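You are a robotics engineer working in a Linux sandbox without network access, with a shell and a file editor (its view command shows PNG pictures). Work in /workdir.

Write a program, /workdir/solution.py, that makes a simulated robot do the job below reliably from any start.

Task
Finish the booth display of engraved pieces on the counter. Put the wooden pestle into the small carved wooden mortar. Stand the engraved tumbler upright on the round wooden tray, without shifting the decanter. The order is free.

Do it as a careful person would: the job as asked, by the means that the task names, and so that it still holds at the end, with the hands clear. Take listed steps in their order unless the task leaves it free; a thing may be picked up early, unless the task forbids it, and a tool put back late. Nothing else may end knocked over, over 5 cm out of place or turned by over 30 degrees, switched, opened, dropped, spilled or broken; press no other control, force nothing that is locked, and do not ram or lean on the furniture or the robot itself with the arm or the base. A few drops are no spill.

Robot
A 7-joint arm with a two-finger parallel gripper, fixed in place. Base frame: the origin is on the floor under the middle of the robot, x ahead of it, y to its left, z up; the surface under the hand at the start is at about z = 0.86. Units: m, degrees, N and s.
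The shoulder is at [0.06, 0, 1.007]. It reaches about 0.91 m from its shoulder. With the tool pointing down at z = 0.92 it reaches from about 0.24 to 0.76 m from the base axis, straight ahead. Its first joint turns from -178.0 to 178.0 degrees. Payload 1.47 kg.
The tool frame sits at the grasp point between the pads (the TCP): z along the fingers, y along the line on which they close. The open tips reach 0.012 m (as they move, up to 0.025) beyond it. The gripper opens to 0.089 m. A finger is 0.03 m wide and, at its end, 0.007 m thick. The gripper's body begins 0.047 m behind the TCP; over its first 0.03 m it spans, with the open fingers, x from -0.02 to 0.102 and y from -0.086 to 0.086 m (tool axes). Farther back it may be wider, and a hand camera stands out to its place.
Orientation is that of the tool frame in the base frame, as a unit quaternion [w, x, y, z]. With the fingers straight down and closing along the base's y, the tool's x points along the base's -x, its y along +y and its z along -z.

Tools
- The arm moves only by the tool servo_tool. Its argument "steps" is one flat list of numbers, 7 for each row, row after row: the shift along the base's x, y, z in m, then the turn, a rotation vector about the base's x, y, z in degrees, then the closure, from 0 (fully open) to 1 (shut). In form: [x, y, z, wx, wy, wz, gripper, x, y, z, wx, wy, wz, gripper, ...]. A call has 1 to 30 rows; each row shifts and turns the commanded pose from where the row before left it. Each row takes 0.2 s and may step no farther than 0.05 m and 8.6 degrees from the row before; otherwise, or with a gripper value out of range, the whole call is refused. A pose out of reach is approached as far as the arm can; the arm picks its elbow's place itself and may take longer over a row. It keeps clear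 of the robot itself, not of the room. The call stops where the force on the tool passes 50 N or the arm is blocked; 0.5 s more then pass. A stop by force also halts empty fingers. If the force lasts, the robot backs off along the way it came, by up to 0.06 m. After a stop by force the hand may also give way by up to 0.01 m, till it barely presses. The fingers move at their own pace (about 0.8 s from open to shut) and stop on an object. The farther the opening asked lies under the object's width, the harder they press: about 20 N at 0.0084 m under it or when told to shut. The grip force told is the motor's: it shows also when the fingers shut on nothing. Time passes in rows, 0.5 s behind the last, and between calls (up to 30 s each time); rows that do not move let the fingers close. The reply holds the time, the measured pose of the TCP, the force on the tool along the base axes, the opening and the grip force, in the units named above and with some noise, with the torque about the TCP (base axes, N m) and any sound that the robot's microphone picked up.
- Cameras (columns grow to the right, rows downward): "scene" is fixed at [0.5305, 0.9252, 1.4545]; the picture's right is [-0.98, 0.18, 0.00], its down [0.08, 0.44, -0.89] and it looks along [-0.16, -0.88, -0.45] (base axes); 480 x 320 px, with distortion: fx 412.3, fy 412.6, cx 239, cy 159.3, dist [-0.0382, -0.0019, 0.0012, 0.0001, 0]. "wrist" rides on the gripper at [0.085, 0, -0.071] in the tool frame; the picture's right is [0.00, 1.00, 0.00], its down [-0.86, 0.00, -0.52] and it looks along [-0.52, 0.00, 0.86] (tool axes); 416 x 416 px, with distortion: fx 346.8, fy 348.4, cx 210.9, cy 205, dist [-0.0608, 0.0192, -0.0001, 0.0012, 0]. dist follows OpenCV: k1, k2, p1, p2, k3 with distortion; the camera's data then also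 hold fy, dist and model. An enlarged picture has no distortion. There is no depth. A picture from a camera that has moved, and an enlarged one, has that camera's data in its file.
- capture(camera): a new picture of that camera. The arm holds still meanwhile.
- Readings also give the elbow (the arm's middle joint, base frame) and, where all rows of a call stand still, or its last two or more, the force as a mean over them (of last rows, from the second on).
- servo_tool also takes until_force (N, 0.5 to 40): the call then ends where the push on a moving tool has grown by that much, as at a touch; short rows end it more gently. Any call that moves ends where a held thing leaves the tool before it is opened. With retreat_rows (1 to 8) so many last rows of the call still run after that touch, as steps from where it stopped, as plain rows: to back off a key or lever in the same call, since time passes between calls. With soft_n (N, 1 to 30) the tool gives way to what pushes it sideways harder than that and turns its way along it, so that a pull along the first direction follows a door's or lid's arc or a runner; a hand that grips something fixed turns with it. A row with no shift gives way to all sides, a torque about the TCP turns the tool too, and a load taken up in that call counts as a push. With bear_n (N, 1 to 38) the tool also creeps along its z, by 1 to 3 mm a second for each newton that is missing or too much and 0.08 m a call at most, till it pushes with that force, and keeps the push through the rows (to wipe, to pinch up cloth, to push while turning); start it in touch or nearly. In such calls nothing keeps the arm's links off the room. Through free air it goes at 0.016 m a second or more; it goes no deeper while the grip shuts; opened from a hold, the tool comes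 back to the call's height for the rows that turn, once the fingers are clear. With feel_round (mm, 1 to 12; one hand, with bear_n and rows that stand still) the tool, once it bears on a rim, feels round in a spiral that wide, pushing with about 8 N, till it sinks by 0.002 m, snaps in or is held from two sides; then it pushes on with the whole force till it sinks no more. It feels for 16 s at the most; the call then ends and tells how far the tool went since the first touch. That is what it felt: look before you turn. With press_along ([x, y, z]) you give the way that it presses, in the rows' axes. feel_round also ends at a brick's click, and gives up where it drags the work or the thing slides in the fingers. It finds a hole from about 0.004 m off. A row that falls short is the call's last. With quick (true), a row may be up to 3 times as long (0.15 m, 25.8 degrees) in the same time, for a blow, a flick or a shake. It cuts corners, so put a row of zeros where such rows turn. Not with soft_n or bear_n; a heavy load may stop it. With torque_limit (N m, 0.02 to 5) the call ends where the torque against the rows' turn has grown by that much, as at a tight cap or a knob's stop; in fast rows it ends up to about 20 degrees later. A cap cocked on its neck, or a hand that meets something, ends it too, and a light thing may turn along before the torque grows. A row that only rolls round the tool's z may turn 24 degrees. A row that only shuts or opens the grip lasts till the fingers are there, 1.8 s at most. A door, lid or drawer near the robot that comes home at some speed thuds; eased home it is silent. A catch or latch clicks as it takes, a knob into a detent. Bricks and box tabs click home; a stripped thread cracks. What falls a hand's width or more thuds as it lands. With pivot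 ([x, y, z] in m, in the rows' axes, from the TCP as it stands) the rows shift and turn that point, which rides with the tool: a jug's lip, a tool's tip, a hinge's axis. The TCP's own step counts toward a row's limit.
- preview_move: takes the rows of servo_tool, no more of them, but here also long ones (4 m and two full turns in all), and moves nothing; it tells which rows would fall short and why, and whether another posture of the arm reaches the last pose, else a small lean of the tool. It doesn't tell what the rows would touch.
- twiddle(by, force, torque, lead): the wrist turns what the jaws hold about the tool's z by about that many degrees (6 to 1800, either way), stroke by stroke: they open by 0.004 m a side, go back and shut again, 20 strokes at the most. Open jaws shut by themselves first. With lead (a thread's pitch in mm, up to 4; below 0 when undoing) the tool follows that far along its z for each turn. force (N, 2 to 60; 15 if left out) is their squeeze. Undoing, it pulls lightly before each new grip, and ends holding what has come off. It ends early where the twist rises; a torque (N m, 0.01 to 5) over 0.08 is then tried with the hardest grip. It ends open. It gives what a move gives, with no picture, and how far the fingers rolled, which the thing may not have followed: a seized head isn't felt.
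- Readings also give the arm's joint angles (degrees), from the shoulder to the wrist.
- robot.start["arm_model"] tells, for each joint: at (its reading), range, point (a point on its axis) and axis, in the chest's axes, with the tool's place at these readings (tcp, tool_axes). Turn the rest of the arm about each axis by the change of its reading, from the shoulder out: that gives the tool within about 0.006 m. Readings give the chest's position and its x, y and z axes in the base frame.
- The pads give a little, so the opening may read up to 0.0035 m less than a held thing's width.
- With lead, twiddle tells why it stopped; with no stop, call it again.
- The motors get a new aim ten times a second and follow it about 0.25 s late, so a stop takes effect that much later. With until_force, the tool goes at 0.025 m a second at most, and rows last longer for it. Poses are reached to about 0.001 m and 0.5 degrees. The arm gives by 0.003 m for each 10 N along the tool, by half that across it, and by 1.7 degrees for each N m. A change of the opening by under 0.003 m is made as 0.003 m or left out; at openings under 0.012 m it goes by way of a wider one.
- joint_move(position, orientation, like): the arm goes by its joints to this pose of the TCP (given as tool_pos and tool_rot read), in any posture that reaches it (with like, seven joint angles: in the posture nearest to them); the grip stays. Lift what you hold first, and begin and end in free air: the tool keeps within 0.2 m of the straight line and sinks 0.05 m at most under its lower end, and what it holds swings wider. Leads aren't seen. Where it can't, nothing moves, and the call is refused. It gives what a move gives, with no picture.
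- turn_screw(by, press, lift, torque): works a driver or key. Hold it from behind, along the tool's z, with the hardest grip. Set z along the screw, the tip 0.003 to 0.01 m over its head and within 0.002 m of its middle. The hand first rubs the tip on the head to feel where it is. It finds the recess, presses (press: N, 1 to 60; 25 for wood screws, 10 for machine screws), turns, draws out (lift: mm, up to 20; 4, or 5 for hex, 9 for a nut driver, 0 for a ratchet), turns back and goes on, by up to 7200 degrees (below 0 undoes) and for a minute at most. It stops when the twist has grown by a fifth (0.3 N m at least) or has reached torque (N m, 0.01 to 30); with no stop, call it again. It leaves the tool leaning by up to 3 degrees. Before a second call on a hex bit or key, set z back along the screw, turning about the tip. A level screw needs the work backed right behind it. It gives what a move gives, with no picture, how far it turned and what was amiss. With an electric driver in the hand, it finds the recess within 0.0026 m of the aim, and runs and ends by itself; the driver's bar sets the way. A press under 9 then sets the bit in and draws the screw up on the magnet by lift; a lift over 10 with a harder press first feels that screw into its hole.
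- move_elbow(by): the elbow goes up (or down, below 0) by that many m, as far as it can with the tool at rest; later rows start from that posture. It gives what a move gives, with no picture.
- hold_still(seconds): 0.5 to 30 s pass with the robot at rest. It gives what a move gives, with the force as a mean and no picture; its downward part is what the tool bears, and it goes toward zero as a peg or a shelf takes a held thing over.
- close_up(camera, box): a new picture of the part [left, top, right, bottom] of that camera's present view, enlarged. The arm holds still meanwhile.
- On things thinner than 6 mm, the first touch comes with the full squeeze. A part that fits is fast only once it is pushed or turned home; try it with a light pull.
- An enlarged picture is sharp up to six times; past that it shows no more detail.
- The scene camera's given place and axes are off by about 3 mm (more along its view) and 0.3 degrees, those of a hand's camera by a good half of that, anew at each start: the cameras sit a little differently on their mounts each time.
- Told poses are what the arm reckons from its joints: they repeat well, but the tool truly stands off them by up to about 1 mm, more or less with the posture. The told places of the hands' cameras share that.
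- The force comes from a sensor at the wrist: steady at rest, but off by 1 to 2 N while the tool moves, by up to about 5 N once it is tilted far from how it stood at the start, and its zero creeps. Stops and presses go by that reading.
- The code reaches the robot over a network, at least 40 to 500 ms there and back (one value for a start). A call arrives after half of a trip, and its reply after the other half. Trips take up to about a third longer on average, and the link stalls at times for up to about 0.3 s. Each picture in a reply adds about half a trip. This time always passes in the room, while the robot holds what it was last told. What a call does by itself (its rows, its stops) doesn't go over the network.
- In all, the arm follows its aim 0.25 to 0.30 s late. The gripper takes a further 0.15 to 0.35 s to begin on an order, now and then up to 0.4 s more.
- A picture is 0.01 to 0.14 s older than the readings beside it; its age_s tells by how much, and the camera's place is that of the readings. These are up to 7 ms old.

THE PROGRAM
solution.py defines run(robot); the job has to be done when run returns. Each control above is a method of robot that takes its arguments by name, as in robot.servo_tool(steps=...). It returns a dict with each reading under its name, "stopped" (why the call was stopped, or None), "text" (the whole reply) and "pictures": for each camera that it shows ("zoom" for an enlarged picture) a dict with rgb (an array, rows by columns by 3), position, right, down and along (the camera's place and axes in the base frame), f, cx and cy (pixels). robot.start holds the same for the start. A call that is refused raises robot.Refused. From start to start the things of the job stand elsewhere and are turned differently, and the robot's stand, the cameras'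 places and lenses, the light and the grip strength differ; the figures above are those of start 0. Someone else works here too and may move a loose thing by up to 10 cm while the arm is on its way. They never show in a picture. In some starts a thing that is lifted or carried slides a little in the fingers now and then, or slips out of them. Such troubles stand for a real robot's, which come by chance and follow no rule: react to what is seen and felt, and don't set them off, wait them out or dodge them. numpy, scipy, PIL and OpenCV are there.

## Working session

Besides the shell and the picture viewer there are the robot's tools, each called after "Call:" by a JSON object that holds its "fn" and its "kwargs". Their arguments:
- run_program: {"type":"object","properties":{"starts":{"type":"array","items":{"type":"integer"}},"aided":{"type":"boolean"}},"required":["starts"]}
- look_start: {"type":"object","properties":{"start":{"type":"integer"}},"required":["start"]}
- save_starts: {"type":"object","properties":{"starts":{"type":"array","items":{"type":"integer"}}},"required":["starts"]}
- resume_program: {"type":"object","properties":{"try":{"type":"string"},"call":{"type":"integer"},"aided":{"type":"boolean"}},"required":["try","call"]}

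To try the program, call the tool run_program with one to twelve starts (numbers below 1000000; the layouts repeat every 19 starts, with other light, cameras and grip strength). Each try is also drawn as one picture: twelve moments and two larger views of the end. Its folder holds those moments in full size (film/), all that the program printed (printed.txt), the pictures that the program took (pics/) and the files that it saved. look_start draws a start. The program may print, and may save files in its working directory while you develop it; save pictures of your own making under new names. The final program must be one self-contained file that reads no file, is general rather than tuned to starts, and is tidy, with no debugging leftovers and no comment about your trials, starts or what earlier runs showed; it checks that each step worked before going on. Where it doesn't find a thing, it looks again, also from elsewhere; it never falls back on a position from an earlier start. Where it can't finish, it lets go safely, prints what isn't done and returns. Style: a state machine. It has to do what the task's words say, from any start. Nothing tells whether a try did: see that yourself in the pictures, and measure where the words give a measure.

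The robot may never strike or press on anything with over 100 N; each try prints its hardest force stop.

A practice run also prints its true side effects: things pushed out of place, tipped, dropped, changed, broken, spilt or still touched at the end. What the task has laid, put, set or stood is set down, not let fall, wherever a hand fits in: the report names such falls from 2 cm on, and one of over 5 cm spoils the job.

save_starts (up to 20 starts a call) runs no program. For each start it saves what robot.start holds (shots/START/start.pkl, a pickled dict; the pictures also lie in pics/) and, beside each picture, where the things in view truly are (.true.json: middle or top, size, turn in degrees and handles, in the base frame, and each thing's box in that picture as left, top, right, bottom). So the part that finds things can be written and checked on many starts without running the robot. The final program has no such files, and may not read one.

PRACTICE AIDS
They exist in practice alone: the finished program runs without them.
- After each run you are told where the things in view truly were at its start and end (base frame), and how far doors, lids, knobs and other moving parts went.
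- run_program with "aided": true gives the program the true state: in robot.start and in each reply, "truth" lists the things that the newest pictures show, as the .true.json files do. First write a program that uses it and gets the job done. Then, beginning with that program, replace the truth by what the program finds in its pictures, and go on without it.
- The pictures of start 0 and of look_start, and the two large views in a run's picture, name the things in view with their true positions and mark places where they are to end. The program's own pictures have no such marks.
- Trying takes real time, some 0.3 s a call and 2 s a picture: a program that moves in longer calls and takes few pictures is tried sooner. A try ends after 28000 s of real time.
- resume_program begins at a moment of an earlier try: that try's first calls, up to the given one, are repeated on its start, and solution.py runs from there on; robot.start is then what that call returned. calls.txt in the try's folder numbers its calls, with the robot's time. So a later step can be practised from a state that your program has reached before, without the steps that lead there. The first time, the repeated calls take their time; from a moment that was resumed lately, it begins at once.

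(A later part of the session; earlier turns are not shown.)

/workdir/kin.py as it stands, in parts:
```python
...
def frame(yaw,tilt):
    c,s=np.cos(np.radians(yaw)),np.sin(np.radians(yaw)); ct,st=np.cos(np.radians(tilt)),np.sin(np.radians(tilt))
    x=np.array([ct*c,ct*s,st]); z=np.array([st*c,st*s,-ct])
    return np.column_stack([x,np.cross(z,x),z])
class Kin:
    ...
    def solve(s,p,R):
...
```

```bash
cd /workdir; cat > exp_lib.py <<'E'
def wrap(a): return (a+180)%360-180
def azim(p): return np.degrees(np.arctan2(p[1],p[0]-0.06))
def polar(r,az,z): return np.array([0.06+r*np.cos(np.radians(az)),r*np.sin(np.radians(az)),z])
def unit(a): return np.array([np.cos(np.radians(a)),np.sin(np.radians(a)),0])
class Arm:
    def __init__(s,robot):
        s.r=robot; s.K=Kin(robot.start); s.g=0; s.T={}; s.up(robot.start)
    def up(s,r):
        for t in r.get('truth',[]): s.T[t['name']]=t
        if 'tool_pos' in r:
            s.last=r; s.p=np.array(r['tool_pos']); w,x,y,z=r['tool_rot']; s.R=Rot.from_quat([x,y,z,w]).as_matrix()
        return r
    def angles(s):
        yaw=np.degrees(np.arctan2(s.R[0,1],-s.R[1,1])); u=unit(yaw)
        return yaw,np.degrees(np.arctan2(s.R[:,2]@u,-s.R[2,2]))
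    def log(s,tag):
        r=s.last; print(tag,r['time_s'],r['tool_pos'],np.round(s.angles(),1),'F',r['ft_force'],r.get('mean force'),'T',r['wrist_torque'],'w',r['gripper_width'],r['gripper_force'],r['joint angles'],r['stopped'],[l for l in r['text'].split('\n') if l.split(':')[0] not in('time_s','tool_pos','tool_rot','ft_force','mean force','wrist_torque','gripper_width','gripper_force','joint angles','elbow','chest position','chest axes') and not l.startswith('joints allow')])
    def jump(s,p,yaw,tilt):
        R=frame(yaw,tilt); q,e=s.K.solve(p,R); x,y,z,w=Rot.from_matrix(R).as_quat()
        s.up(s.r.joint_move(position=list(map(float,p)),orientation=[w,x,y,z],like=list(np.degrees(q)))); s.log('jump %.3f %s'%(e,np.degrees(q).round()))
    def go(s,p,yaw=None,tilt=None,step=0.04,turn=7,**kw):
        y0,t0=s.angles(); yaw=y0 if yaw is None else yaw; tilt=t0 if tilt is None else tilt
        a0,a1=azim(s.p),azim(p); dy=wrap(yaw-a1)-wrap(y0-a0)+a1-a0
        p=np.array(p,float); p0=s.p.copy()
        n=int(max(1,np.ceil(np.linalg.norm(p-p0)/step),np.ceil(np.hypot(dy,tilt-t0)/turn)))
        rows=[]; pp,RR=s.p,s.R
        for i in range(1,n+1):
            f=i/n; pn=p0+f*(p-p0); Rn=frame(y0+f*dy,t0+f*(tilt-t0))
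            rows.append([*(pn-pp),*Rot.from_matrix(Rn@RR.T).as_rotvec(degrees=True),s.g]); pp,RR=pn,Rn
        for i in range(0,n,30):
            r=s.up(s.r.servo_tool(steps=[float(v) for row in rows[i:i+30] for v in row],**kw))
            if r['stopped']: break
        s.log('go'); return r
    def grip(s,g):
        s.g=g; s.up(s.r.servo_tool(steps=[0,0,0,0,0,0,g]+[0,0,0,0,0,0,g]*2)); s.log('grip')
    def pic(s,c='wrist'):
        return s.up(s.r.capture(camera=c))['pictures'][c]
    def zoom(s,P,half,c='scene'):
        p=s.r.start['pictures']['scene']; d=np.array(P)-p['position']; z=d@p['along']; cx=p['cx']+p['f']*(d@p['right'])/z; cy=p['cy']+p['f']*(d@p['down'])/z
        h=half*p['f']/z
        try: return s.up(s.r.close_up(camera='scene',box=[int(max(0,cx-1.5*h)),int(max(0,cy-h)),int(min(480,cx+1.5*h)),int(min(320,cy+h))]))
        except s.r.Refused as e: print(e)
E
cat > exp1.py <<'E'
def run(robot):
    A=Arm(robot); T=A.T
    tray=np.array(T['wooden tray']['top']); az=azim(tray)
    A.jump(polar(0.36,az+25,1.24),az+25,20); A.pic()
    A.go(polar(0.5,az,1.24),az,55); A.pic()
    mor=np.array(T['wooden mortar']['centre']); am=azim(mor)
    A.go(polar(0.5,am,1.24),am,55); A.pic()
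    tum=np.array(T['engraved tumbler']['centre']); at=azim(tum)
    tilt=35; yaw=at+60; G=np.array([tum[0],tum[1],0.958-0.024]); z=frame(yaw,tilt)[:,2]
    A.go(G+[0,0,0.2],yaw,tilt); A.pic(); A.zoom(A.p+[0,0,0.06],0.13)
    A.go(G+[0,0,0.08]-0.02*unit(yaw),yaw,tilt); A.pic()
    A.go(G,yaw,tilt,until_force=5); A.pic(); A.zoom(A.p+[0,0,0.02],0.12)
    A.grip(1); A.pic()
    A.go(G+[0,0,0.04],step=0.02); A.up(robot.hold_still(seconds=1)); A.log('hold'); A.pic()
    d=unit(T['wooden tray']['yaw']+90); S=tray-0.055*d; S[2]=G[2]+0.012; ya=azim(S)
    A.go(S+[0,0,0.035]-0.13*unit(ya),ya,tilt,step=0.025,turn=5); A.pic()
    A.go(S+[0,0,0.035],ya,tilt,step=0.025); A.pic()
    A.go(S+[0,0,0.012],ya,tilt,step=0.02)
    A.go(S-[0,0,0.012],ya,tilt,step=0.002,until_force=3); A.pic(); A.zoom(A.p+[0,0,0.02],0.14)
    A.grip(0); A.pic()
    A.go(A.p+[0,0,0.07]-0.05*unit(ya),step=0.02); A.pic()
    A.go(polar(0.5,az,1.2),az,55); A.pic()
    pes=np.array(T['wooden pestle']['centre']); hd=T['wooden pestle']['yaw']+90
    G=pes-0.039*unit(hd); G[2]=0.86+0.028
    A.go(polar(0.4,azim(G),1.15),azim(G),20); A.pic()
    A.g=0.45
    A.go(G+[0,0,0.15],hd+180,-15); A.pic();A.zoom(A.p+[0,0,0.06],0.13)
    A.go(G+[0,0,0.05],hd+180,-15); A.pic()
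    A.go(G,hd+180,-15,step=0.01,until_force=5); A.pic();A.zoom(A.p+[0,0,0.03],0.1)
    A.grip(1); A.pic(); A.zoom(A.p+[0,0,0.03],0.1)
    A.go(G+[0,0,0.05],step=0.02); A.up(robot.hold_still(seconds=1)); A.log('hold'); A.pic()
    A.go(polar(0.45,am,0.95),am,-5,step=0.025); A.pic()
    M=np.array([mor[0],mor[1],1.09])
    A.go(M-0.13*unit(am),am,75,step=0.025,turn=5); A.pic(); A.zoom(A.p-[0,0,0.03],0.12)
E
cat kin.py | sed '/^if __name__/,$d' > k.tmp; cat k.tmp exp_lib.py exp1.py > solution.py
```

```text
(no output)
```

Call:
{"fn": "run_program", "kwargs": {"starts": [3], "aided": true}}

```text
start 3: the program ran to its end; ended at 68 s after 54 calls; force stops 0; side effects: pestle is still touched; picture: runs/005_start3/film.png
truly, at the start (base frame, m): wooden pestle middle [0.389, 0.22, 0.872], turned -90.0 degrees; wooden mortar middle [0.81, 0.278, 0.912], turned -90.0 degrees; engraved tumbler middle [0.403, -0.104, 0.909], turned 19.0 degrees; wooden tray top [0.845, -0.147, 0.872], turned -90.0 degrees; slate coaster middle [0.618, -0.04, 0.862], turned -92.0 degrees
truly, at the end (base frame, m): wooden pestle middle [0.703, 0.238, 1.052], turned 109.0 degrees; wooden mortar middle [0.81, 0.278, 0.912], turned -90.0 degrees; engraved tumbler middle [0.419, -0.05, 0.909], turned 58.0 degrees; wooden tray top [0.845, -0.147, 0.872], turned -90.0 degrees; air plant middle [0.791, 0.399, 1.011], turned -90.0 degrees; heart stencil middle [0.63, 0.265, 0.86], turned -94.0 degrees; star stencil middle [0.635, 0.13, 0.86], turned -87.0 degrees; round vase middle [0.914, 0.342, 1.035], turned -90.0 degrees; glass planter middle [0.8, 0.408, 0.917], turned -90.0 degrees; diamond stencil middle [0.635, 0.4, 0.86], turned -88.0 degrees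; bottle vase middle [0.931, 0.144, 0.962], turned -90.0 degrees; wooden block middle [0.909, 0.346, 0.908], turned -88.0 degrees; slate coaster middle [0.618, -0.04, 0.862], turned -92.0 degrees; light bulb middle [0.935, 0.516, 1.084], turned -90.0 degrees; trumpet vase middle [0.975, 0.03, 0.969], turned -90.0 degrees; leaf stencil middle [0.63, 0.535, 0.86], turned -92.0 degrees
truly, parts that move: red turn button turns from 0 (shut) to 90 (open) degrees: -0 at the start, -0 to -0 on the way, -0 at the end; red clamp foot slides from 0 (shut) to 2 (open) mm: -0 at the start, -0 to -0 on the way, -0 at the end; first string lowest planter turns from 0 (shut) to 12 (open) degrees: 0 at the start, 0 to 0 on the way, 0 at the end; first string lower planter turns from 0 (shut) to 12 (open) degrees: 0 at the start, 0 to 0 on the way, 0 at the end; second string lowest planter turns from 0 (shut) to 12 (open) degrees: 0 at the start, 0 to 0 on the way, 0 at the end; top left drawer unit drawer slides from 0 (shut) to 475 (open) mm: 0 at the start, 0 to 0 on the way, 0 at the end; left counter cupboard door turns from 0 (shut) to 108 (open) degrees: 0 at the start, 0 to 0 on the way, 0 at the end
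47.1, 16.6, -59.5, 118.3, 35.0, 20.8, -24.9] None []
go 26.6 [0.7908, -0.1476, 0.9824] [-11.3  35. ] F [0.5, 0.0, 0.3] None T [0.01, 0.08, 0.01] w 0.0 22.5 [20.7, 40.8, -44.1, 81.8, 44.2, 36.1, -25.0] None []
go 27.9 [0.7888, -0.1471, 0.9574] [-11.3  35.1] F [0.7, 0.2, 0.4] None T [0.01, 0.11, -0.02] w 0.0 22.9 [21.6, 42.4, -44.2, 83.9, 48.2, 33.5, -28.0] None []
go 31.1 [0.7905, -0.1473, 0.9334] [-11.8  34.8] F [0.6, -0.3, 0.3] None T [0.06, 0.1, 0.01] w 0.0 23.0 [20.9, 44.4, -42.7, 84.2, 49.1, 31.5, -28.2] None []
grip 33.5 [0.7907, -0.1475, 0.9337] [-11.8  34.8] F [0.5, -0.2, 0.4] [0.55, -0.21, 0.29] T [0.06, 0.1, 0.01] w 0.0888 0.0 [20.8, 44.4, -42.7, 84.2, 49.1, 31.5, -28.2] None []
go 35.6 [0.7414, -0.137, 1.0028] [-11.8  35. ] F [0.5, 0.0, 0.2] None T [0.01, 0.08, -0.01] w 0.0888 0.1 [30.8, 30.7, -50.4, 95.7, 41.1, 32.8, -25.2] None []
go 38.1 [0.5518, -0.0926, 1.2008] [-10.8  55. ] F [0.3, 0.4, 0.2] None T [-0.01, 0.07, -0.05] w 0.0888 0.0 [122.9, 37.6, -142.8, 129.5, 50.5, 32.3, -35.6] None []
go 41.8 [0.3792, 0.2406, 1.1499] [37.6 20.2] F [0.0, -0.1, 0.4] None T [0.02, 0.03, 0.0] w 0.0888 0.1 [147.5, 48.2, -139.5, 118.5, 40.9, 83.7, -34.1] None []
go 47.7 [0.3495, 0.2206, 1.039] [179.9 -15.5] F [0.4, 0.0, 0.3] None T [0.0, 0.07, -0.01] w 0.0488 0.2 [170.4, 45.0, -140.0, 137.5, 22.8, 66.2, -162.1] None []
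go 49.5 [0.3494, 0.2201, 0.9377] [179.9 -14.7] F [0.5, 0.1, 0.2] None T [0.0, 0.09, -0.01] w 0.0488 0.0 [170.6, 40.4, -131.0, 149.9, 27.7, 49.5, -161.3] None []
go 52.3 [0.3507, 0.2201, 0.8882] [179.9 -15.2] F [0.3, 0.1, 0.2] None T [-0.01, 0.07, -0.01] w 0.0488 0.0 [168.4, 35.0, -124.2, 154.6, 30.2, 38.5, -160.7] None []
grip 54.6 [0.3508, 0.2201, 0.8885] [179.9 -15.2] F [0.3, 0.1, 0.2] [0.26, 0.07, 0.2] T [0.02, 0.05, 0.0] w 0.0232 27.7 [168.5, 35.0, -124.3, 154.6, 30.2, 38.4, -160.7] None []
go 56.3 [0.3496, 0.2194, 0.9382] [179.9 -15.2] F [0.2, -0.3, -0.1] None T [0.03, 0.06, 0.01] w 0.0232 27.6 [170.4, 41.2, -130.8, 150.3, 28.6, 49.4, -162.0] None []
hold 57.9 [0.3496, 0.2195, 0.9377] [179.9 -15.2] F [0.1, -0.3, -0.2] [0.13, -0.33, -0.18] T [0.04, 0.06, 0.01] w 0.0232 28.2 [170.3, 41.2, -130.8, 150.3, 28.6, 49.3, -162.0] None []
go 63.5 [0.4836, 0.1588, 0.9494] [20.4 -4.8] F [0.5, -0.2, 0.1] None T [0.05, 0.04, -0.01] w 0.0232 28.1 [99.0, 46.1, -97.7, 114.1, 43.8, 82.6, -33.7] None []
go 67.7 [0.6876, 0.2324, 1.0896] [20.5 74.9] F [0.2, 0.1, 0.2] None T [-0.01, 0.11, 0.01] w 0.0232 27.5 [95.8, 51.1, -90.3, 112.4, 136.5, 31.7, -91.6] None []
```

```bash
cd /workdir; head -14 runs/005_start3/printed.txt | cut -c1-260; cat > sheet.py <<'E'
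import sys,glob,cv2,numpy as np
d,pat=sys.argv[1],sys.argv[2]; nc=int(sys.argv[3]); sc=float(sys.argv[4]); sel=sys.argv[5:] 
fs=sorted(glob.glob(f'{d}/pics/*{pat}*.png'))
if sel: fs=[f for f in fs if f.split('/')[-1][:3] in [s.zfill(3) for s in sel]]
ims=[]
for f in fs:
    im=cv2.imread(f); im=cv2.resize(im,None,fx=sc,fy=sc,interpolation=cv2.INTER_AREA if sc<1 else cv2.INTER_CUBIC); cv2.putText(im,f.split('/')[-1][:3],(3,14),0,0.5,(255,255,255),2); ims.append(im)
H=max(i.shape[0] for i in ims);W=max(i.shape[1] for i in ims)
ims=[np.pad(i,((0,H-i.shape[0]),(0,W-i.shape[1]),(0,0))) for i in ims]
while len(ims)%nc: ims.append(ims[0]*0)
cv2.imwrite(f'v/{pat or "all"}.png',np.vstack([np.hstack(ims[i:i+nc]) for i in range(0,len(ims),nc)]))
E
python3 sheet.py runs/005_start3 wrist 6 0.75; python3 sheet.py runs/005_start3 zoom 3 1
```

```text
jump 0.000 [ 14. -31.  -0. 107.   0.  85.   0.] 3.4 [0.4088, 0.0893, 1.2398] [14.4 20.2] F [0.2, -0.3, 0.6] None T [0.05, 0.08, 0.02] w 0.0888 0.0 [13.7, -31.5, 0.4, 107.0, 0.2, 84.3, -0.4] None []
go 5.7 [0.5511, -0.092, 1.2406] [-10.2  54.7] F [0.7, -0.2, 0.3] None T [0.05, 0.13, 0.0] w 0.0888 0.0 [-0.4, -29.2, -8.4, 126.2, -8.8, 28.2, 6.0] None []
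go 8.0 [0.5297, 0.1742, 1.2396] [19.8 54.9] F [0.3, -0.4, 0.6] None T [0.04, 0.1, 0.05] w 0.0888 0.0 [19.2, -28.7, 1.1, 126.5, 0.1, 27.3, 0.5] None []
go 10.7 [0.4021, -0.104, 1.1334] [43.4 35.3] F [0.4, 0.0, 0.2] None T [-0.01, 0.08, -0.01] w 0.0888 0.0 [26.6, -50.7, -41.1, 129.1, -3.6, 69.8, -51.7] None []
go 12.6 [0.3882, -0.1175, 1.0148] [43.4 35.2] F [0.1, -0.2, 0.8] None T [-0.02, 0.08, 0.0] w 0.0888 0.0 [22.2, -54.3, -50.5, 146.7, -9.4, 56.5, -58.9] None []
go 15.8 [0.3969, -0.1097, 0.9679] [42.9 34.9] F [-0.5, -0.4, 1.3] None T [0.09, 0.09, 0.04] w 0.0888 0.1 [23.6, -51.1, -54.9, 152.2, -10.6, 47.6, -60.8] stopped in row 3: the force on the tool changed by as much as was asked; the commanded pose now lies on the
grip 18.5 [0.3978, -0.1121, 0.9718] [42.7 34.9] F [-0.8, -2.7, 5.8] [-1.76, -1.3, 6.22] T [0.11, -0.02, -0.01] w 0.0 22.6 [23.5, -51.1, -54.7, 151.6, -10.5, 48.0, -60.7] None []
go 19.6 [0.402, -0.1037, 0.9726] [42.8 34.8] F [-0.1, -2.9, 3.3] None T [0.04, 0.05, 0.02] w 0.0 22.8 [24.3, -50.5, -53.8, 151.9, -10.0, 47.2, -59.6] None []
hold 21.2 [0.4021, -0.1033, 0.9725] [42.8 34.8] F [-0.4, -3.0, 3.8] [-0.42, -2.99, 3.77] T [0.08, 0.01, 0.02] w 0.0 23.0 [24.3, -50.5, -53.7, 152.0, -10.0, 47.1, -59.5] None []
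go 24.6 [0.6625, -0.1185, 0.978] [-11.3  35. ] F [-0.1, 0.5, 0.3] None T [-0.02, 0.05, -0.04] w 0.0 22.8 [47.1, 16.6, -59.5, 118.3, 35.0, 20.8, -24.9] None []
go 26.6 [0.7908, -0.1476, 0.9824] [-11.3  35. ] F [0.5, 0.0, 0.3] None T [0.01, 0.08, 0.01] w 0.0 22.5 [20.7, 40.8, -44.1, 81.8, 44.2, 36.1, -25.0] None []
go 27.9 [0.7888, -0.1471, 0.9574] [-11.3  35.1] F [0.7, 0.2, 0.4] None T [0.01, 0.11, -0.02] w 0.0 22.9 [21.6, 42.4, -44.2, 83.9, 48.2, 33.5, -28.0] None []
go 31.1 [0.7905, -0.1473, 0.9334] [-11.8  34.8] F [0.6, -0.3, 0.3] None T [0.06, 0.1, 0.01] w 0.0 23.0 [20.9, 44.4, -42.7, 84.2, 49.1, 31.5, -28.2] None []
grip 33.5 [0.7907, -0.1475, 0.9337] [-11.8  34.8] F [0.5, -0.2, 0.4] [0.55, -0.21, 0.29] T [0.06, 0.1, 0.01] w 0.0888 0.0 [20.8, 44.4, -42.7, 84.2, 49.1, 31.5, -28.2] None []
```

View /workdir/v/wrist.png

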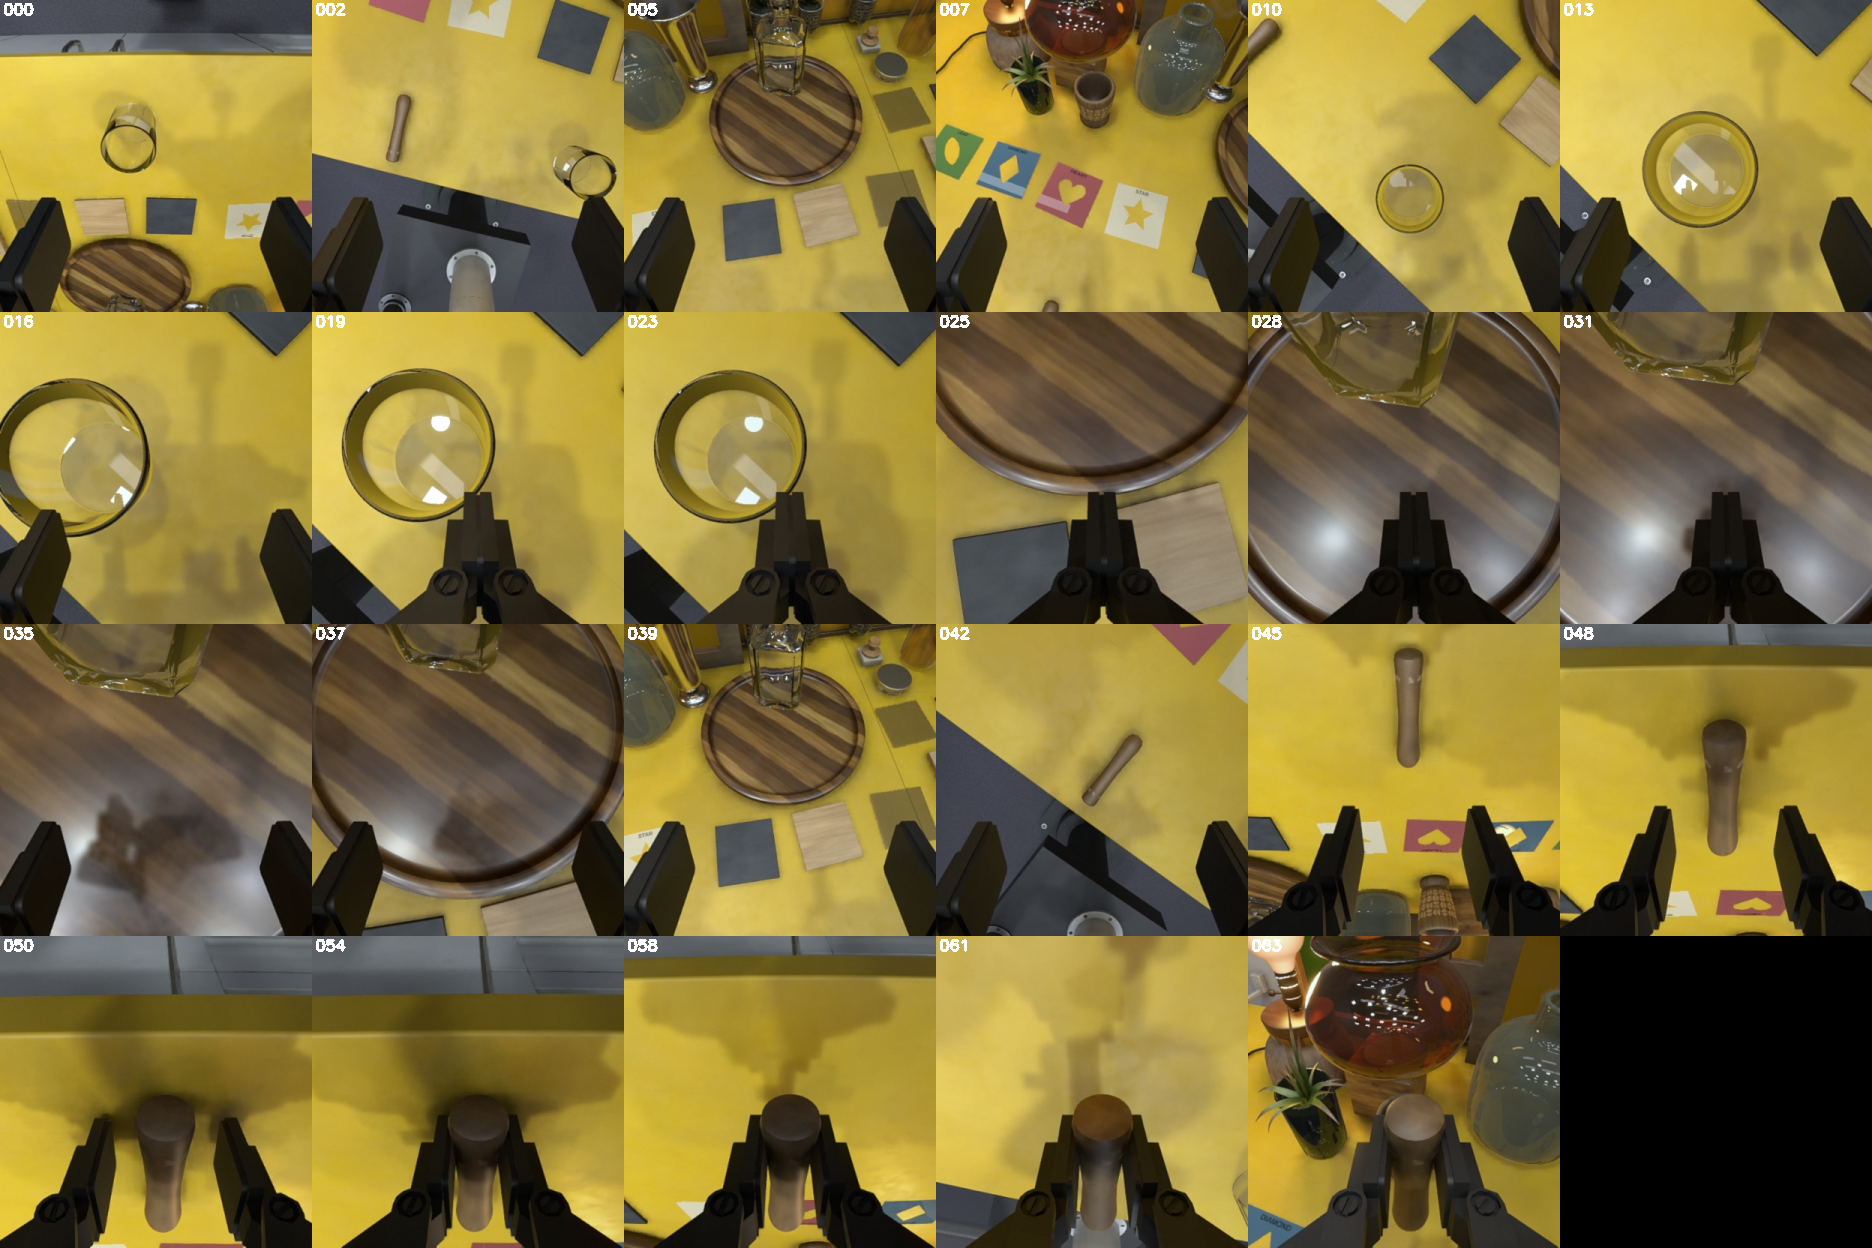

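View /workdir/v/zoom.png

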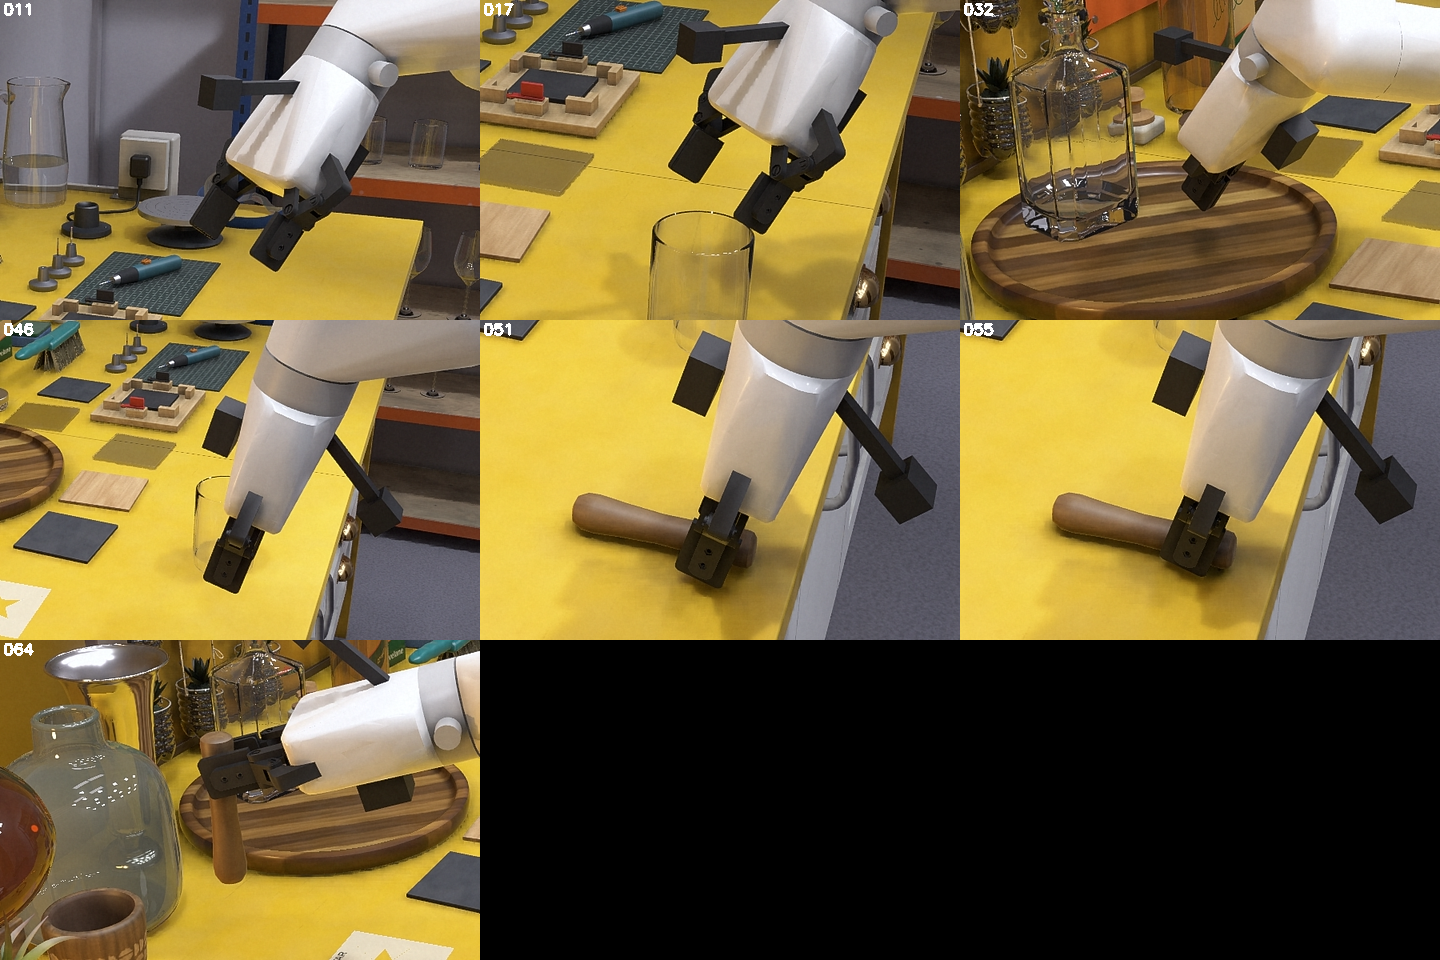

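```bash
cd /workdir; cat > exp2.py <<'E'
import json
def run(robot):
    A=Arm(robot); T=A.T; logs=[]
    def pic(tag):
        r=A.up(robot.capture(camera='wrist')); p=r['pictures']['wrist']
        logs.append(dict(tag=tag,pic=p,truth={t['name']:t for t in r['truth']},known=dict(T),p=A.p,R=A.R,w=A.last['gripper_width']))
    def rel(n):
        t=T[n]; print('   REL',n,t['centre'],t['yaw'],t['tilt'],np.round(A.R.T@(np.array(t['centre'])-A.p),4))
    import pickle
    try:
        C=lambda n:np.array(T[n]['centre'])
        az=azim(A.p)*0+20
        A.jump(polar(0.42,az,1.26),az,25); pic('survey')
        for a in (-10,50): 
            A.go(polar(0.42,a,1.26),a,25); pic('survey')
        for a in (60,30,0): 
            A.go(polar(0.48,a,1.26),a,55); pic('far')
        tray=np.array(T['wooden tray']['top']); az=azim(tray)
        A.go(polar(np.hypot(*tray[:2])-0.25,az,1.2),az,55); pic('tray')
        mor=C('wooden mortar'); am=azim(mor)
        tilt=35
        tum=C('engraved tumbler'); yaw=azim(tum)+60
        A.go(np.r_[tum[:2],1.12],yaw,tilt); pic('tum_hi')
        for k in range(4):
            tum=C('engraved tumbler'); G=np.array([tum[0],tum[1],0.958-0.024])
            A.go(G+[0,0,0.06],yaw,tilt); pic('tum_lo'); rel('engraved tumbler')
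            if np.linalg.norm(C('engraved tumbler')-tum)>0.003: print('MOVED'); continue
            r=A.go(G,yaw,tilt,step=0.005,until_force=3); pic('tum_at')
            if r['stopped']: print('MOVEDLATE'); A.go(A.p+[0,0,0.03]); continue
            break
        A.grip(1); pic('tum_held'); rel('engraved tumbler')
        A.go(G+[0,0,0.04],step=0.02); A.up(robot.hold_still(seconds=0.5)); A.log('hold'); pic('tum_held'); rel('engraved tumbler')
        d=unit(T['wooden tray']['yaw']+90); S=tray-0.055*d; S[2]=G[2]+0.012; ya=azim(S)
        A.go(S+[0,0,0.035]-0.13*unit(ya),ya,tilt,step=0.025,turn=5); pic('tum_held'); rel('engraved tumbler')
        A.go(S+[0,0,0.035],ya,tilt,step=0.025); pic('tum_held'); rel('engraved tumbler')
        A.go(S-[0,0,0.012],ya,tilt,step=0.002,until_force=3); pic('tum_set'); rel('engraved tumbler')
        A.grip(0); pic('tum_open')
        A.go(A.p+[0,0,0.07],step=0.02); pic('tum_done'); rel('engraved tumbler')
        A.go(polar(np.hypot(*S[:2])-0.16,az,1.1),az,55); pic('tum_done')
        A.go(polar(np.hypot(*mor[:2])-0.22,am,1.15),am,55); pic('mortar')
        pes=C('wooden pestle')
        A.go(polar(0.4,azim(pes),1.15),azim(pes),20); pic('pes_far')
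        A.g=0.35
        for h in (0.13,0.05,0.05,0.05):
            pes=C('wooden pestle'); hd=T['wooden pestle']['yaw']+90
            G=pes-0.039*unit(hd); G[2]=0.86+0.028
            A.go(G+[0,0,h],hd+180,-15); pic('pes_hi' if h>0.1 else 'pes_lo'); rel('wooden pestle')
            if np.linalg.norm(C('wooden pestle')-pes)>0.003: print('MOVED'); continue
            if h<0.1: break
        A.go(G,hd+180,-15,step=0.005,until_force=5); pic('pes_at')
        A.grip(1); pic('pes_held'); rel('wooden pestle')
        A.go(G+[0,0,0.05],step=0.02); pic('pes_held'); rel('wooden pestle')
        A.go(polar(0.45,am,0.95),am,-5,step=0.025); pic('pes_held'); rel('wooden pestle')
        M=np.array([mor[0],mor[1],1.085])
        A.go(M-0.13*unit(am),am,45,step=0.025,turn=5); pic('mortar_held'); rel('wooden pestle')
        mor=C('wooden mortar'); M=np.array([mor[0],mor[1],1.085])
        A.go(M-0.10*unit(am),am,75,step=0.025,turn=5); pic('mortar_held'); rel('wooden pestle')
        mor=C('wooden mortar'); M=np.array([mor[0],mor[1],1.085])
        A.go(M,am,75,step=0.025,turn=5); pic('mortar_over'); rel('wooden pestle'); rel('wooden mortar')
        A.go(M-[0,0,0.11],am,75,step=0.004,until_force=2.5); pic('pes_in'); rel('wooden pestle'); rel('wooden mortar'); A.zoom(A.p-[0,0,0.03],0.1)
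        A.grip(0.4); pic('pes_open'); rel('wooden pestle')
        A.go(A.p-0.08*unit(am)+[0,0,0.03],step=0.015); pic('pes_done'); rel('wooden pestle')
        A.g=0; A.go(polar(np.hypot(*mor[:2])-0.22,am,1.15),am,55); pic('pes_done'); rel('wooden pestle'); rel('wooden mortar')
    finally:
        pickle.dump(logs,open('log.pkl','wb'))
E
sed -i "s/'F',r\['ft_force'\],r.get('mean force'),'T',r\['wrist_torque'\],/'F',r['ft_force'],r.get('mean force'),/; s/r\['joint angles'\],r\['stopped'\],/np.round(r['joint angles']).astype(int),r['elbow'][2],(r['stopped'] or '')[:50],/" exp_lib.py
cat k.tmp exp_lib.py exp2.py > solution.py
```

```text
(no output)
```

Call:
{"fn": "run_program", "kwargs": {"starts": [7,16], "aided": true}}

```text
start 7: the program ran to its end; ended at 82 s after 68 calls; force stops 0; side effects: none; picture: runs/006_start7/film.png
truly, at the start (base frame, m): wooden pestle middle [0.389, 0.27, 0.872], turned -90.0 degrees; wooden mortar middle [0.81, 0.328, 0.912], turned -90.0 degrees; engraved tumbler middle [0.426, -0.107, 0.909], turned 75.0 degrees; wooden tray top [0.845, -0.097, 0.872], turned -90.0 degrees
truly, at the end (base frame, m): wooden pestle middle [0.802, 0.321, 0.95], turned 104.0 degrees; wooden mortar middle [0.81, 0.328, 0.912], turned -90.0 degrees; engraved tumbler middle [0.808, -0.055, 0.921], turned 28.0 degrees; air plant middle [0.791, 0.449, 1.011], turned -90.0 degrees; heart stencil middle [0.63, 0.315, 0.86], turned -94.0 degrees; star stencil middle [0.635, 0.18, 0.86], turned -87.0 degrees; round vase middle [0.914, 0.392, 1.035], turned -90.0 degrees; glass planter middle [0.8, 0.458, 0.917], turned -90.0 degrees; diamond stencil middle [0.635, 0.45, 0.86], turned -88.0 degrees; bottle vase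 middle [0.931, 0.194, 0.962], turned -90.0 degrees; wooden block middle [0.909, 0.396, 0.908], turned -88.0 degrees; slate coaster middle [0.618, 0.01, 0.862], turned -92.0 degrees; trumpet vase middle [0.975, 0.08, 0.969], turned -90.0 degrees; leaf stencil middle [0.63, 0.585, 0.86], turned -92.0 degrees; lamp knob middle [0.925, 0.594, 1.014], turned to 90.0 degrees (shut 0.0, open 90.0); table lamp middle [0.935, 0.566, 0.996], turned -90.0 degrees
truly, parts that move: first string upper planter turns from 0 (shut) to 12 (open) degrees: -0 at the start, -0 to -0 on the way, -0 at the end; red turn button turns from 0 (shut) to 90 (open) degrees: -0 at the start, -0 to -0 on the way, -0 at the end; first string lowest planter turns from 0 (shut) to 12 (open) degrees: 0 at the start, 0 to 0 on the way, 0 at the end; first string lower planter turns from 0 (shut) to 12 (open) degrees: 0 at the start, 0 to 0 on the way, 0 at the end; second string lowest planter turns from 0 (shut) to 12 (open) degrees: 0 at the start, 0 to 0 on the way, 0 at the end; top left drawer unit drawer slides from 0 (shut) to 475 (open) mm: 0 at the start, 0 to 0 on the way, 0 at the end; left counter cupboard door turns from 0 (shut) to 108 (open) degrees: 0 at the start, 0 to 0 on the way, 0 at the end; lamp knob turns from 0 (shut) to 90 (open) degrees: 90 at the start, 90 to 90 on the way, 90 at the end
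503, 0.2705, 0.8882] [-179.7  -14.8] F [1.2, 0.9, 2.2] [0.5, 0.11, 1.34] w 0.0231 28.2 [  68  -14  -21  148  -26   38 -114] 1.303  []
   REL wooden pestle [0.389, 0.27, 0.872] -90.0 90 [-0.0333 -0.0007  0.0256]
go 61.7 [0.3496, 0.2695, 0.9368] [-179.6  -14.7] F [-0.1, -0.3, -1.0] None w 0.0231 27.9 [  70  -20  -22  144  -25   48 -115] 1.2979  []
   REL wooden pestle [0.388, 0.269, 0.921] -90.0 90 [-0.0331 -0.0009  0.025 ]
go 67.1 [0.4717, 0.1792, 0.9506] [23.6 -5.1] F [0.3, -0.1, -0.5] None w 0.0231 28.3 [ 48   1 -25 118   1  66  -1] 1.299  []
   REL wooden pestle [0.439, 0.166, 0.928] 113.0 80 [-0.0331 -0.0009  0.0256]
go 70.0 [0.6899, 0.2768, 1.0844] [23.6 45.1] F [-0.5, -0.2, -0.3] None w 0.0231 27.7 [ 48  14 -26 102  14  20 -10] 1.279  []
   REL wooden pestle [0.685, 0.275, 1.043] 113.0 30 [-0.033  -0.0003  0.0256]
go 71.9 [0.7192, 0.2882, 1.0871] [23.6 75. ] F [-1.2, 0.5, 0.2] None w 0.0231 28.4 [  1  25  31 110  19 -30 -27] 1.253  []
   REL wooden pestle [0.734, 0.294, 1.048] 113.0 1 [-0.0337  0.0008  0.0254]
go 73.6 [0.8091, 0.3284, 1.0834] [23.8 74.8] F [-1.1, -0.5, 0.0] None w 0.0231 28.2 [ 18  42  16  80  26 -18 -34] 1.1932  []
   REL wooden pestle [0.821, 0.334, 1.045] 113.0 3 [-0.0336 -0.0005  0.0227]
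   REL wooden mortar [0.81, 0.328, 0.912] -90.0 0 [-1.653e-01  1.000e-04  4.550e-02]
go 75.2 [0.8092, 0.3279, 1.0734] [23.9 74.7] F [-0.4, -0.1, -0.2] None w 0.0231 28.4 [ 16  42  17  81  25 -20 -34] 1.1891 stopped in row 5: the force on the tool changed by ["stopped in row 5: the force on the tool changed by as much as was asked; the commanded pose now lies on the row's line, as far along as the tool got"]
   REL wooden pestle [0.82, 0.333, 1.035] 113.0 5 [-0.0339 -0.0001  0.0217]
   REL wooden mortar [0.81, 0.328, 0.912] -90.0 0 [-0.1555  0.0009  0.0434]
grip 77.5 [0.8092, 0.3279, 1.0731] [23.9 74.7] F [-0.4, -0.1, 0.1] [-0.44, -0.01, -0.07] w 0.053 0.0 [ 16  42  17  81  25 -20 -34] 1.1891  []
   REL wooden pestle [0.802, 0.321, 0.95] 104.0 27 [-0.1212  0.0039  0.0235]
go 79.4 [0.7361, 0.2964, 1.1032] [23.8 74.8] F [-0.4, 0.1, -0.1] None w 0.053 0.2 [  6  26  26 104  22 -26 -29] 1.2498  []
   REL wooden pestle [0.802, 0.321, 0.95] 104.0 27 [-0.1295  0.0035  0.1078]
go 81.7 [0.659, 0.2616, 1.1507] [23.5 55.3] F [-0.3, -0.3, -0.2] None w 0.0887 0.1 [ 64   3 -41 112   7  11  -5] 1.298  []
   REL wooden pestle [0.802, 0.321, 0.95] 104.0 27 [-0.0769  0.0033  0.2415]
   REL wooden mortar [0.81, 0.328, 0.912] -90.0 0 [-1.024e-01  2.000e-04  2.715e-01]

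start 16: the program ran to its end; ended at 85 s after 68 calls; force stops 0; side effects: none; picture: runs/006_start16/film.png
truly, at the start (base frame, m): wooden pestle middle [0.013, 0.466, 0.872], turned -45.0 degrees; wooden mortar middle [0.237, 0.742, 0.912], turned -47.0 degrees; engraved tumbler middle [0.25, 0.162, 0.909], turned 3.0 degrees; wooden tray top [0.595, 0.529, 0.872], turned -45.0 degrees; wooden coaster middle [0.459, 0.347, 0.862], turned -42.0 degrees; glass tile middle [0.566, 0.248, 0.862], turned -47.0 degrees; red turn button middle [0.67, 0.197, 0.894], turned to -0.0 degrees (shut 0.0, open 90.0)
truly, at the end (base frame, m): wooden pestle middle [0.231, 0.733, 0.951], turned -132.0 degrees; wooden mortar middle [0.237, 0.744, 0.912], turned -49.0 degrees; engraved tumbler middle [0.556, 0.491, 0.921], turned -53.0 degrees; wooden tray top [0.595, 0.529, 0.872], turned -45.0 degrees; star stencil middle [0.251, 0.576, 0.86], turned -42.0 degrees; heart stencil middle [0.152, 0.668, 0.86], turned -49.0 degrees; slate coaster middle [0.359, 0.444, 0.862], turned -47.0 degrees; air plant middle [0.171, 0.877, 1.011], turned -45.0 degrees; diamond stencil middle [0.06, 0.767, 0.86], turned -43.0 degrees; round vase middle [0.298, 0.924, 1.035], turned -45.0 degrees; bottle vase middle [0.45, 0.796, 0.962], turned -45.0 degrees; glass planter middle [0.171, 0.89, 0.917], turned -45.0 degrees; wooden coaster middle [0.459, 0.347, 0.862], turned -42.0 degrees
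truly, parts that move: red turn button turns from 0 (shut) to 90 (open) degrees: -0 at the start, -0 to -0 on the way, -0 at the end; black turn button turns from 0 (shut) to 90 (open) degrees: 0 at the start, 0 to 0 on the way, 0 at the end; first string upper planter turns from 0 (shut) to 12 (open) degrees: -0 at the start, -0 to -0 on the way, -0 at the end; second string upper planter turns from 0 (shut) to 12 (open) degrees: 0 at the start, 0 to 0 on the way, 0 at the end; first string lowest planter turns from 0 (shut) to 12 (open) degrees: 0 at the start, 0 to 0 on the way, 0 at the end; first string lower planter turns from 0 (shut) to 12 (open) degrees: 0 at the start, 0 to 0 on the way, 0 at the end; second string lowest planter turns from 0 (shut) to 12 (open) degrees: 0 at the start, 0 to 0 on the way, 0 at the end; top left drawer unit drawer slides from 0 (shut) to 475 (open) mm: 0 at the start, 0 to 0 on the way, 0 at the end
21  []
grip 60.4 [-0.0144, 0.4389, 0.888] [-135.2  -15. ] F [-0.3, 1.3, 2.6] [-0.09, 0.88, 1.34] w 0.0231 28.0 [  89   -3   15  137  -19   40 -107] 1.302  []
   REL wooden pestle [0.013, 0.466, 0.872] -46.0 90 [-0.0331 -0.      0.0254]
go 61.8 [-0.0147, 0.4379, 0.9379] [-135.1  -14.9] F [0.4, 0.3, -0.6] None w 0.0231 27.7 [  90   -8   15  133  -15   48 -111] 1.3039  []
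   REL wooden pestle [0.013, 0.465, 0.922] -46.0 90 [-0.0334 -0.0003  0.0253]
go 67.0 [0.1638, 0.4382, 0.9492] [76.8 -5.3] F [0.1, 0.0, -0.5] None w 0.0231 27.5 [ 70   1   7 117   0  66   0] 1.2989  []
   REL wooden pestle [0.155, 0.404, 0.927] 166.0 80 [-0.0331 -0.0009  0.0254]
go 69.9 [0.206, 0.6151, 1.0849] [76.6 44.8] F [0.8, 0.8, -1.0] None w 0.0231 27.5 [ 68   2   9 115   0  17   0] 1.297  []
   REL wooden pestle [0.204, 0.61, 1.044] 165.0 30 [-0.0327 -0.0006  0.0252]
go 72.0 [0.2135, 0.6439, 1.0852] [76.6 75.3] F [1.5, 1.2, -0.5] None w 0.0231 27.8 [ 90  14 -15 125  -5 -34   7] 1.2791  []
   REL wooden pestle [0.217, 0.66, 1.046] 165.0 1 [-0.0337 -0.0004  0.0259]
go 73.8 [0.2384, 0.7428, 1.0849] [76.5 74.7] F [1.8, 1.1, -0.5] None w 0.0231 27.7 [ 82  30 -10  99  -9 -24  12] 1.234  []
   REL wooden pestle [0.241, 0.758, 1.046] 165.0 1 [-0.0334 -0.001   0.0251]
   REL wooden mortar [0.237, 0.742, 0.912] -47.0 0 [-0.167  -0.0009  0.0447]
go 79.6 [0.2369, 0.7426, 0.9932] [76.5 75.3] F [1.6, 1.2, 0.6] None w 0.0231 28.5 [ 84  40 -11 101  -5 -36  10] 1.197 stopped in row 26: the force on the tool changed b ["stopped in row 26: the force on the tool changed by as much as was asked; the commanded pose now lies on the row's line, as far along as the tool got"]
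   REL wooden pestle [0.24, 0.757, 0.955] 165.0 1 [-0.0332 -0.0002  0.0239]
   REL wooden mortar [0.237, 0.744, 0.912] -49.0 0 [-0.0782  0.      0.0219]
grip 81.7 [0.2369, 0.7426, 0.9933] [76.5 75.3] F [1.6, 1.3, -0.2] [1.68, 1.28, -0.07] w 0.0533 0.1 [ 84  40 -11 101  -5 -36  10] 1.197  []
   REL wooden pestle [0.248, 0.757, 0.954] 167.0 9 [-0.0338  0.0075  0.026 ]
go 83.6 [0.2181, 0.6644, 1.0226] [76.5 75. ] F [1.7, 1.2, -0.3] None w 0.0533 0.1 [ 86  25 -12 122  -4 -41   7] 1.252  []
   REL wooden pestle [0.231, 0.733, 0.951] -132.0 23 [-0.0512 -0.0037  0.0858]
go 85.4 [0.1911, 0.5434, 1.1499] [76.2 54.9] F [1.2, 0.8, -0.4] None w 0.0889 0.0 [ 64 -16  13 131  12  11  -9] 1.3032  []
   REL wooden pestle [0.231, 0.733, 0.951] -132.0 23 [-0.0513 -0.0067  0.2728]
   REL wooden mortar [0.237, 0.744, 0.912] -49.0 0 [-0.0763 -0.0035  0.3051]
```

```bash
cd /workdir; grep -n -E "MOVED|REL engr|hold|stopped" runs/006_start*/printed.txt | cut -c10-170; python3 -c "
import pickle
L=pickle.load(open('runs/006_start7/log.pkl','rb'))
for n,t in L[-1]['known'].items():
    if any(k in n for k in ('vase','plant','block','decan','stopper','lamp','tray')): print(n,t.get('centre'),t.get('size'),t.get('foot_top_z'))
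"; python3 sheet.py runs/006_start7 wrist 7 0.66;  python3 sheet.py runs/006_start7 zoom 1 1
```

```text
start16/printed.txt:10:   REL engraved tumbler [0.25, 0.162, 0.909] 3.0 0 [-0.0481 -0.0009  0.0703]
start16/printed.txt:13:   REL engraved tumbler [0.249, 0.162, 0.909] 3.0 0 [-0.0145 -0.0005  0.0213]
start16/printed.txt:15:hold 29.7 [0.2499, 0.1618, 0.9737] [100.5  35. ] F [0.3, 0.5, -3.2] [0.34, 0.39, -3.25] w 0.0728 27.9 [ 43 -62 -29 165   9  64 -77] 1.1828
start16/printed.txt:16:   REL engraved tumbler [0.25, 0.162, 0.948] 3.0 0 [-0.0146  0.0002  0.0212]
start16/printed.txt:18:   REL engraved tumbler [0.463, 0.399, 0.955] -53.0 0 [-0.0147 -0.0007  0.0214]
start16/printed.txt:20:   REL engraved tumbler [0.557, 0.49, 0.955] -53.0 0 [-0.0152  0.0005  0.0218]
start16/printed.txt:21:go 39.9 [0.5561, 0.4907, 0.9468] [44.7 35.4] F [1.1, 1.2, -1.8] None w 0.0728 27.8 [ 43  25   2 102  -3  18   2] 1.249 stopped in row 20: 
start16/printed.txt:22:   REL engraved tumbler [0.556, 0.491, 0.921] -53.0 0 [-0.0148 -0.0003  0.0211]
start16/printed.txt:25:   REL engraved tumbler [0.556, 0.491, 0.921] -53.0 0 [-0.0547  0.0002  0.079 ]
start16/printed.txt:47:go 79.6 [0.2369, 0.7426, 0.9932] [76.5 75.3] F [1.6, 1.2, 0.6] None w 0.0231 28.5 [ 84  40 -11 101  -5 -36  10] 1.197 stopped in row 26: t
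start7/printed.txt:10:   REL engraved tumbler [0.426, -0.107, 0.909] 75.0 0 [-0.0479  0.0002  0.0697]
start7/printed.txt:13:   REL engraved tumbler [0.426, -0.107, 0.909] 75.0 0 [-0.0147  0.0007  0.0204]
start7/printed.txt:15:hold 27.2 [0.4259, -0.107, 0.974] [43.5 34.9] F [-0.2, 0.5, -3.3] [-0.2, 0.31, -3.17] w 0.0728 27.6 [ 11 -32 -40 148  17  47 -81] 1.276  []
start7/printed.txt:16:   REL engraved tumbler [0.426, -0.107, 0.949] 75.0 0 [-0.0142 -0.      0.0206]
start7/printed.txt:18:   REL engraved tumbler [0.679, -0.047, 0.955] 28.0 1 [-0.0149 -0.0005  0.0207]
start7/printed.txt:20:   REL engraved tumbler [0.808, -0.056, 0.957] 28.0 0 [-0.0146  0.0004  0.0204]
start7/printed.txt:21:go 38.8 [0.8085, -0.0556, 0.9462] [-4.3 34.8] F [0.2, 0.3, -1.6] None w 0.0728 27.5 [ 12  38 -20  84  24  26 -15] 1.2089 stopped in row 22:
start7/printed.txt:22:   REL engraved tumbler [0.808, -0.055, 0.921] 28.0 0 [-0.0148 -0.0005  0.0204]
start7/printed.txt:25:   REL engraved tumbler [0.808, -0.055, 0.921] 28.0 0 [-0.0541 -0.0008  0.0782]
start7/printed.txt:47:go 75.2 [0.8092, 0.3279, 1.0734] [23.9 74.7] F [-0.4, -0.1, -0.2] None w 0.0231 28.4 [ 16  42  17  81  25 -20 -34] 1.1891 stopped in row 5:
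wooden tray None [0.2, 0.2] None
glass stopper [0.928, -0.104, 1.087] [0.049, 0.049, 0.064] [1.055, 1.119]
glass decanter [0.928, -0.104, 0.974] [0.094, 0.076, 0.204] [0.872, 1.075]
grass plant [1.049, -0.104, 1.261] [0.124, 0.115, 0.062] [1.23, 1.292]
first string upper planter [1.076, -0.085, 1.204] None None
trailing plant [1.066, -0.083, 1.087] [0.106, 0.075, 0.059] [1.057, 1.117]
trumpet vase [0.975, 0.08, 0.969] [0.116, 0.113, 0.218] [0.86, 1.078]
fern plant [1.058, -0.191, 1.258] [0.136, 0.08, 0.042] [1.236, 1.279]
bottle vase [0.931, 0.194, 0.962] [0.164, 0.16, 0.205] [0.86, 1.065]
aloe plant [1.069, -0.087, 0.972] [0.065, 0.064, 0.041] [0.951, 0.992]
first string lowest planter [1.076, -0.085, 0.925] None None
first string lower planter [1.076, -0.085, 1.052] None None
second string lowest planter [1.076, -0.198, 0.918] None None
spider plant [1.046, -0.205, 1.109] [0.135, 0.121, 0.068] [1.075, 1.143]
air plant [0.791, 0.449, 1.011] [0.13, 0.107, 0.123] [0.949, 1.073]
round vase [0.914, 0.392, 1.035] [0.205, 0.205, 0.156] [0.957, 1.113]
glass planter [0.8, 0.458, 0.917] [0.068, 0.068, 0.115] [0.86, 0.975]
wooden block [0.909, 0.396, 0.908] [0.096, 0.094, 0.097] [0.86, 0.957]
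table lamp [0.935, 0.566, 0.996] [0.112, 0.112, 0.104] [0.944, 1.048]
lamp knob [0.925, 0.594, 1.014] None None
```

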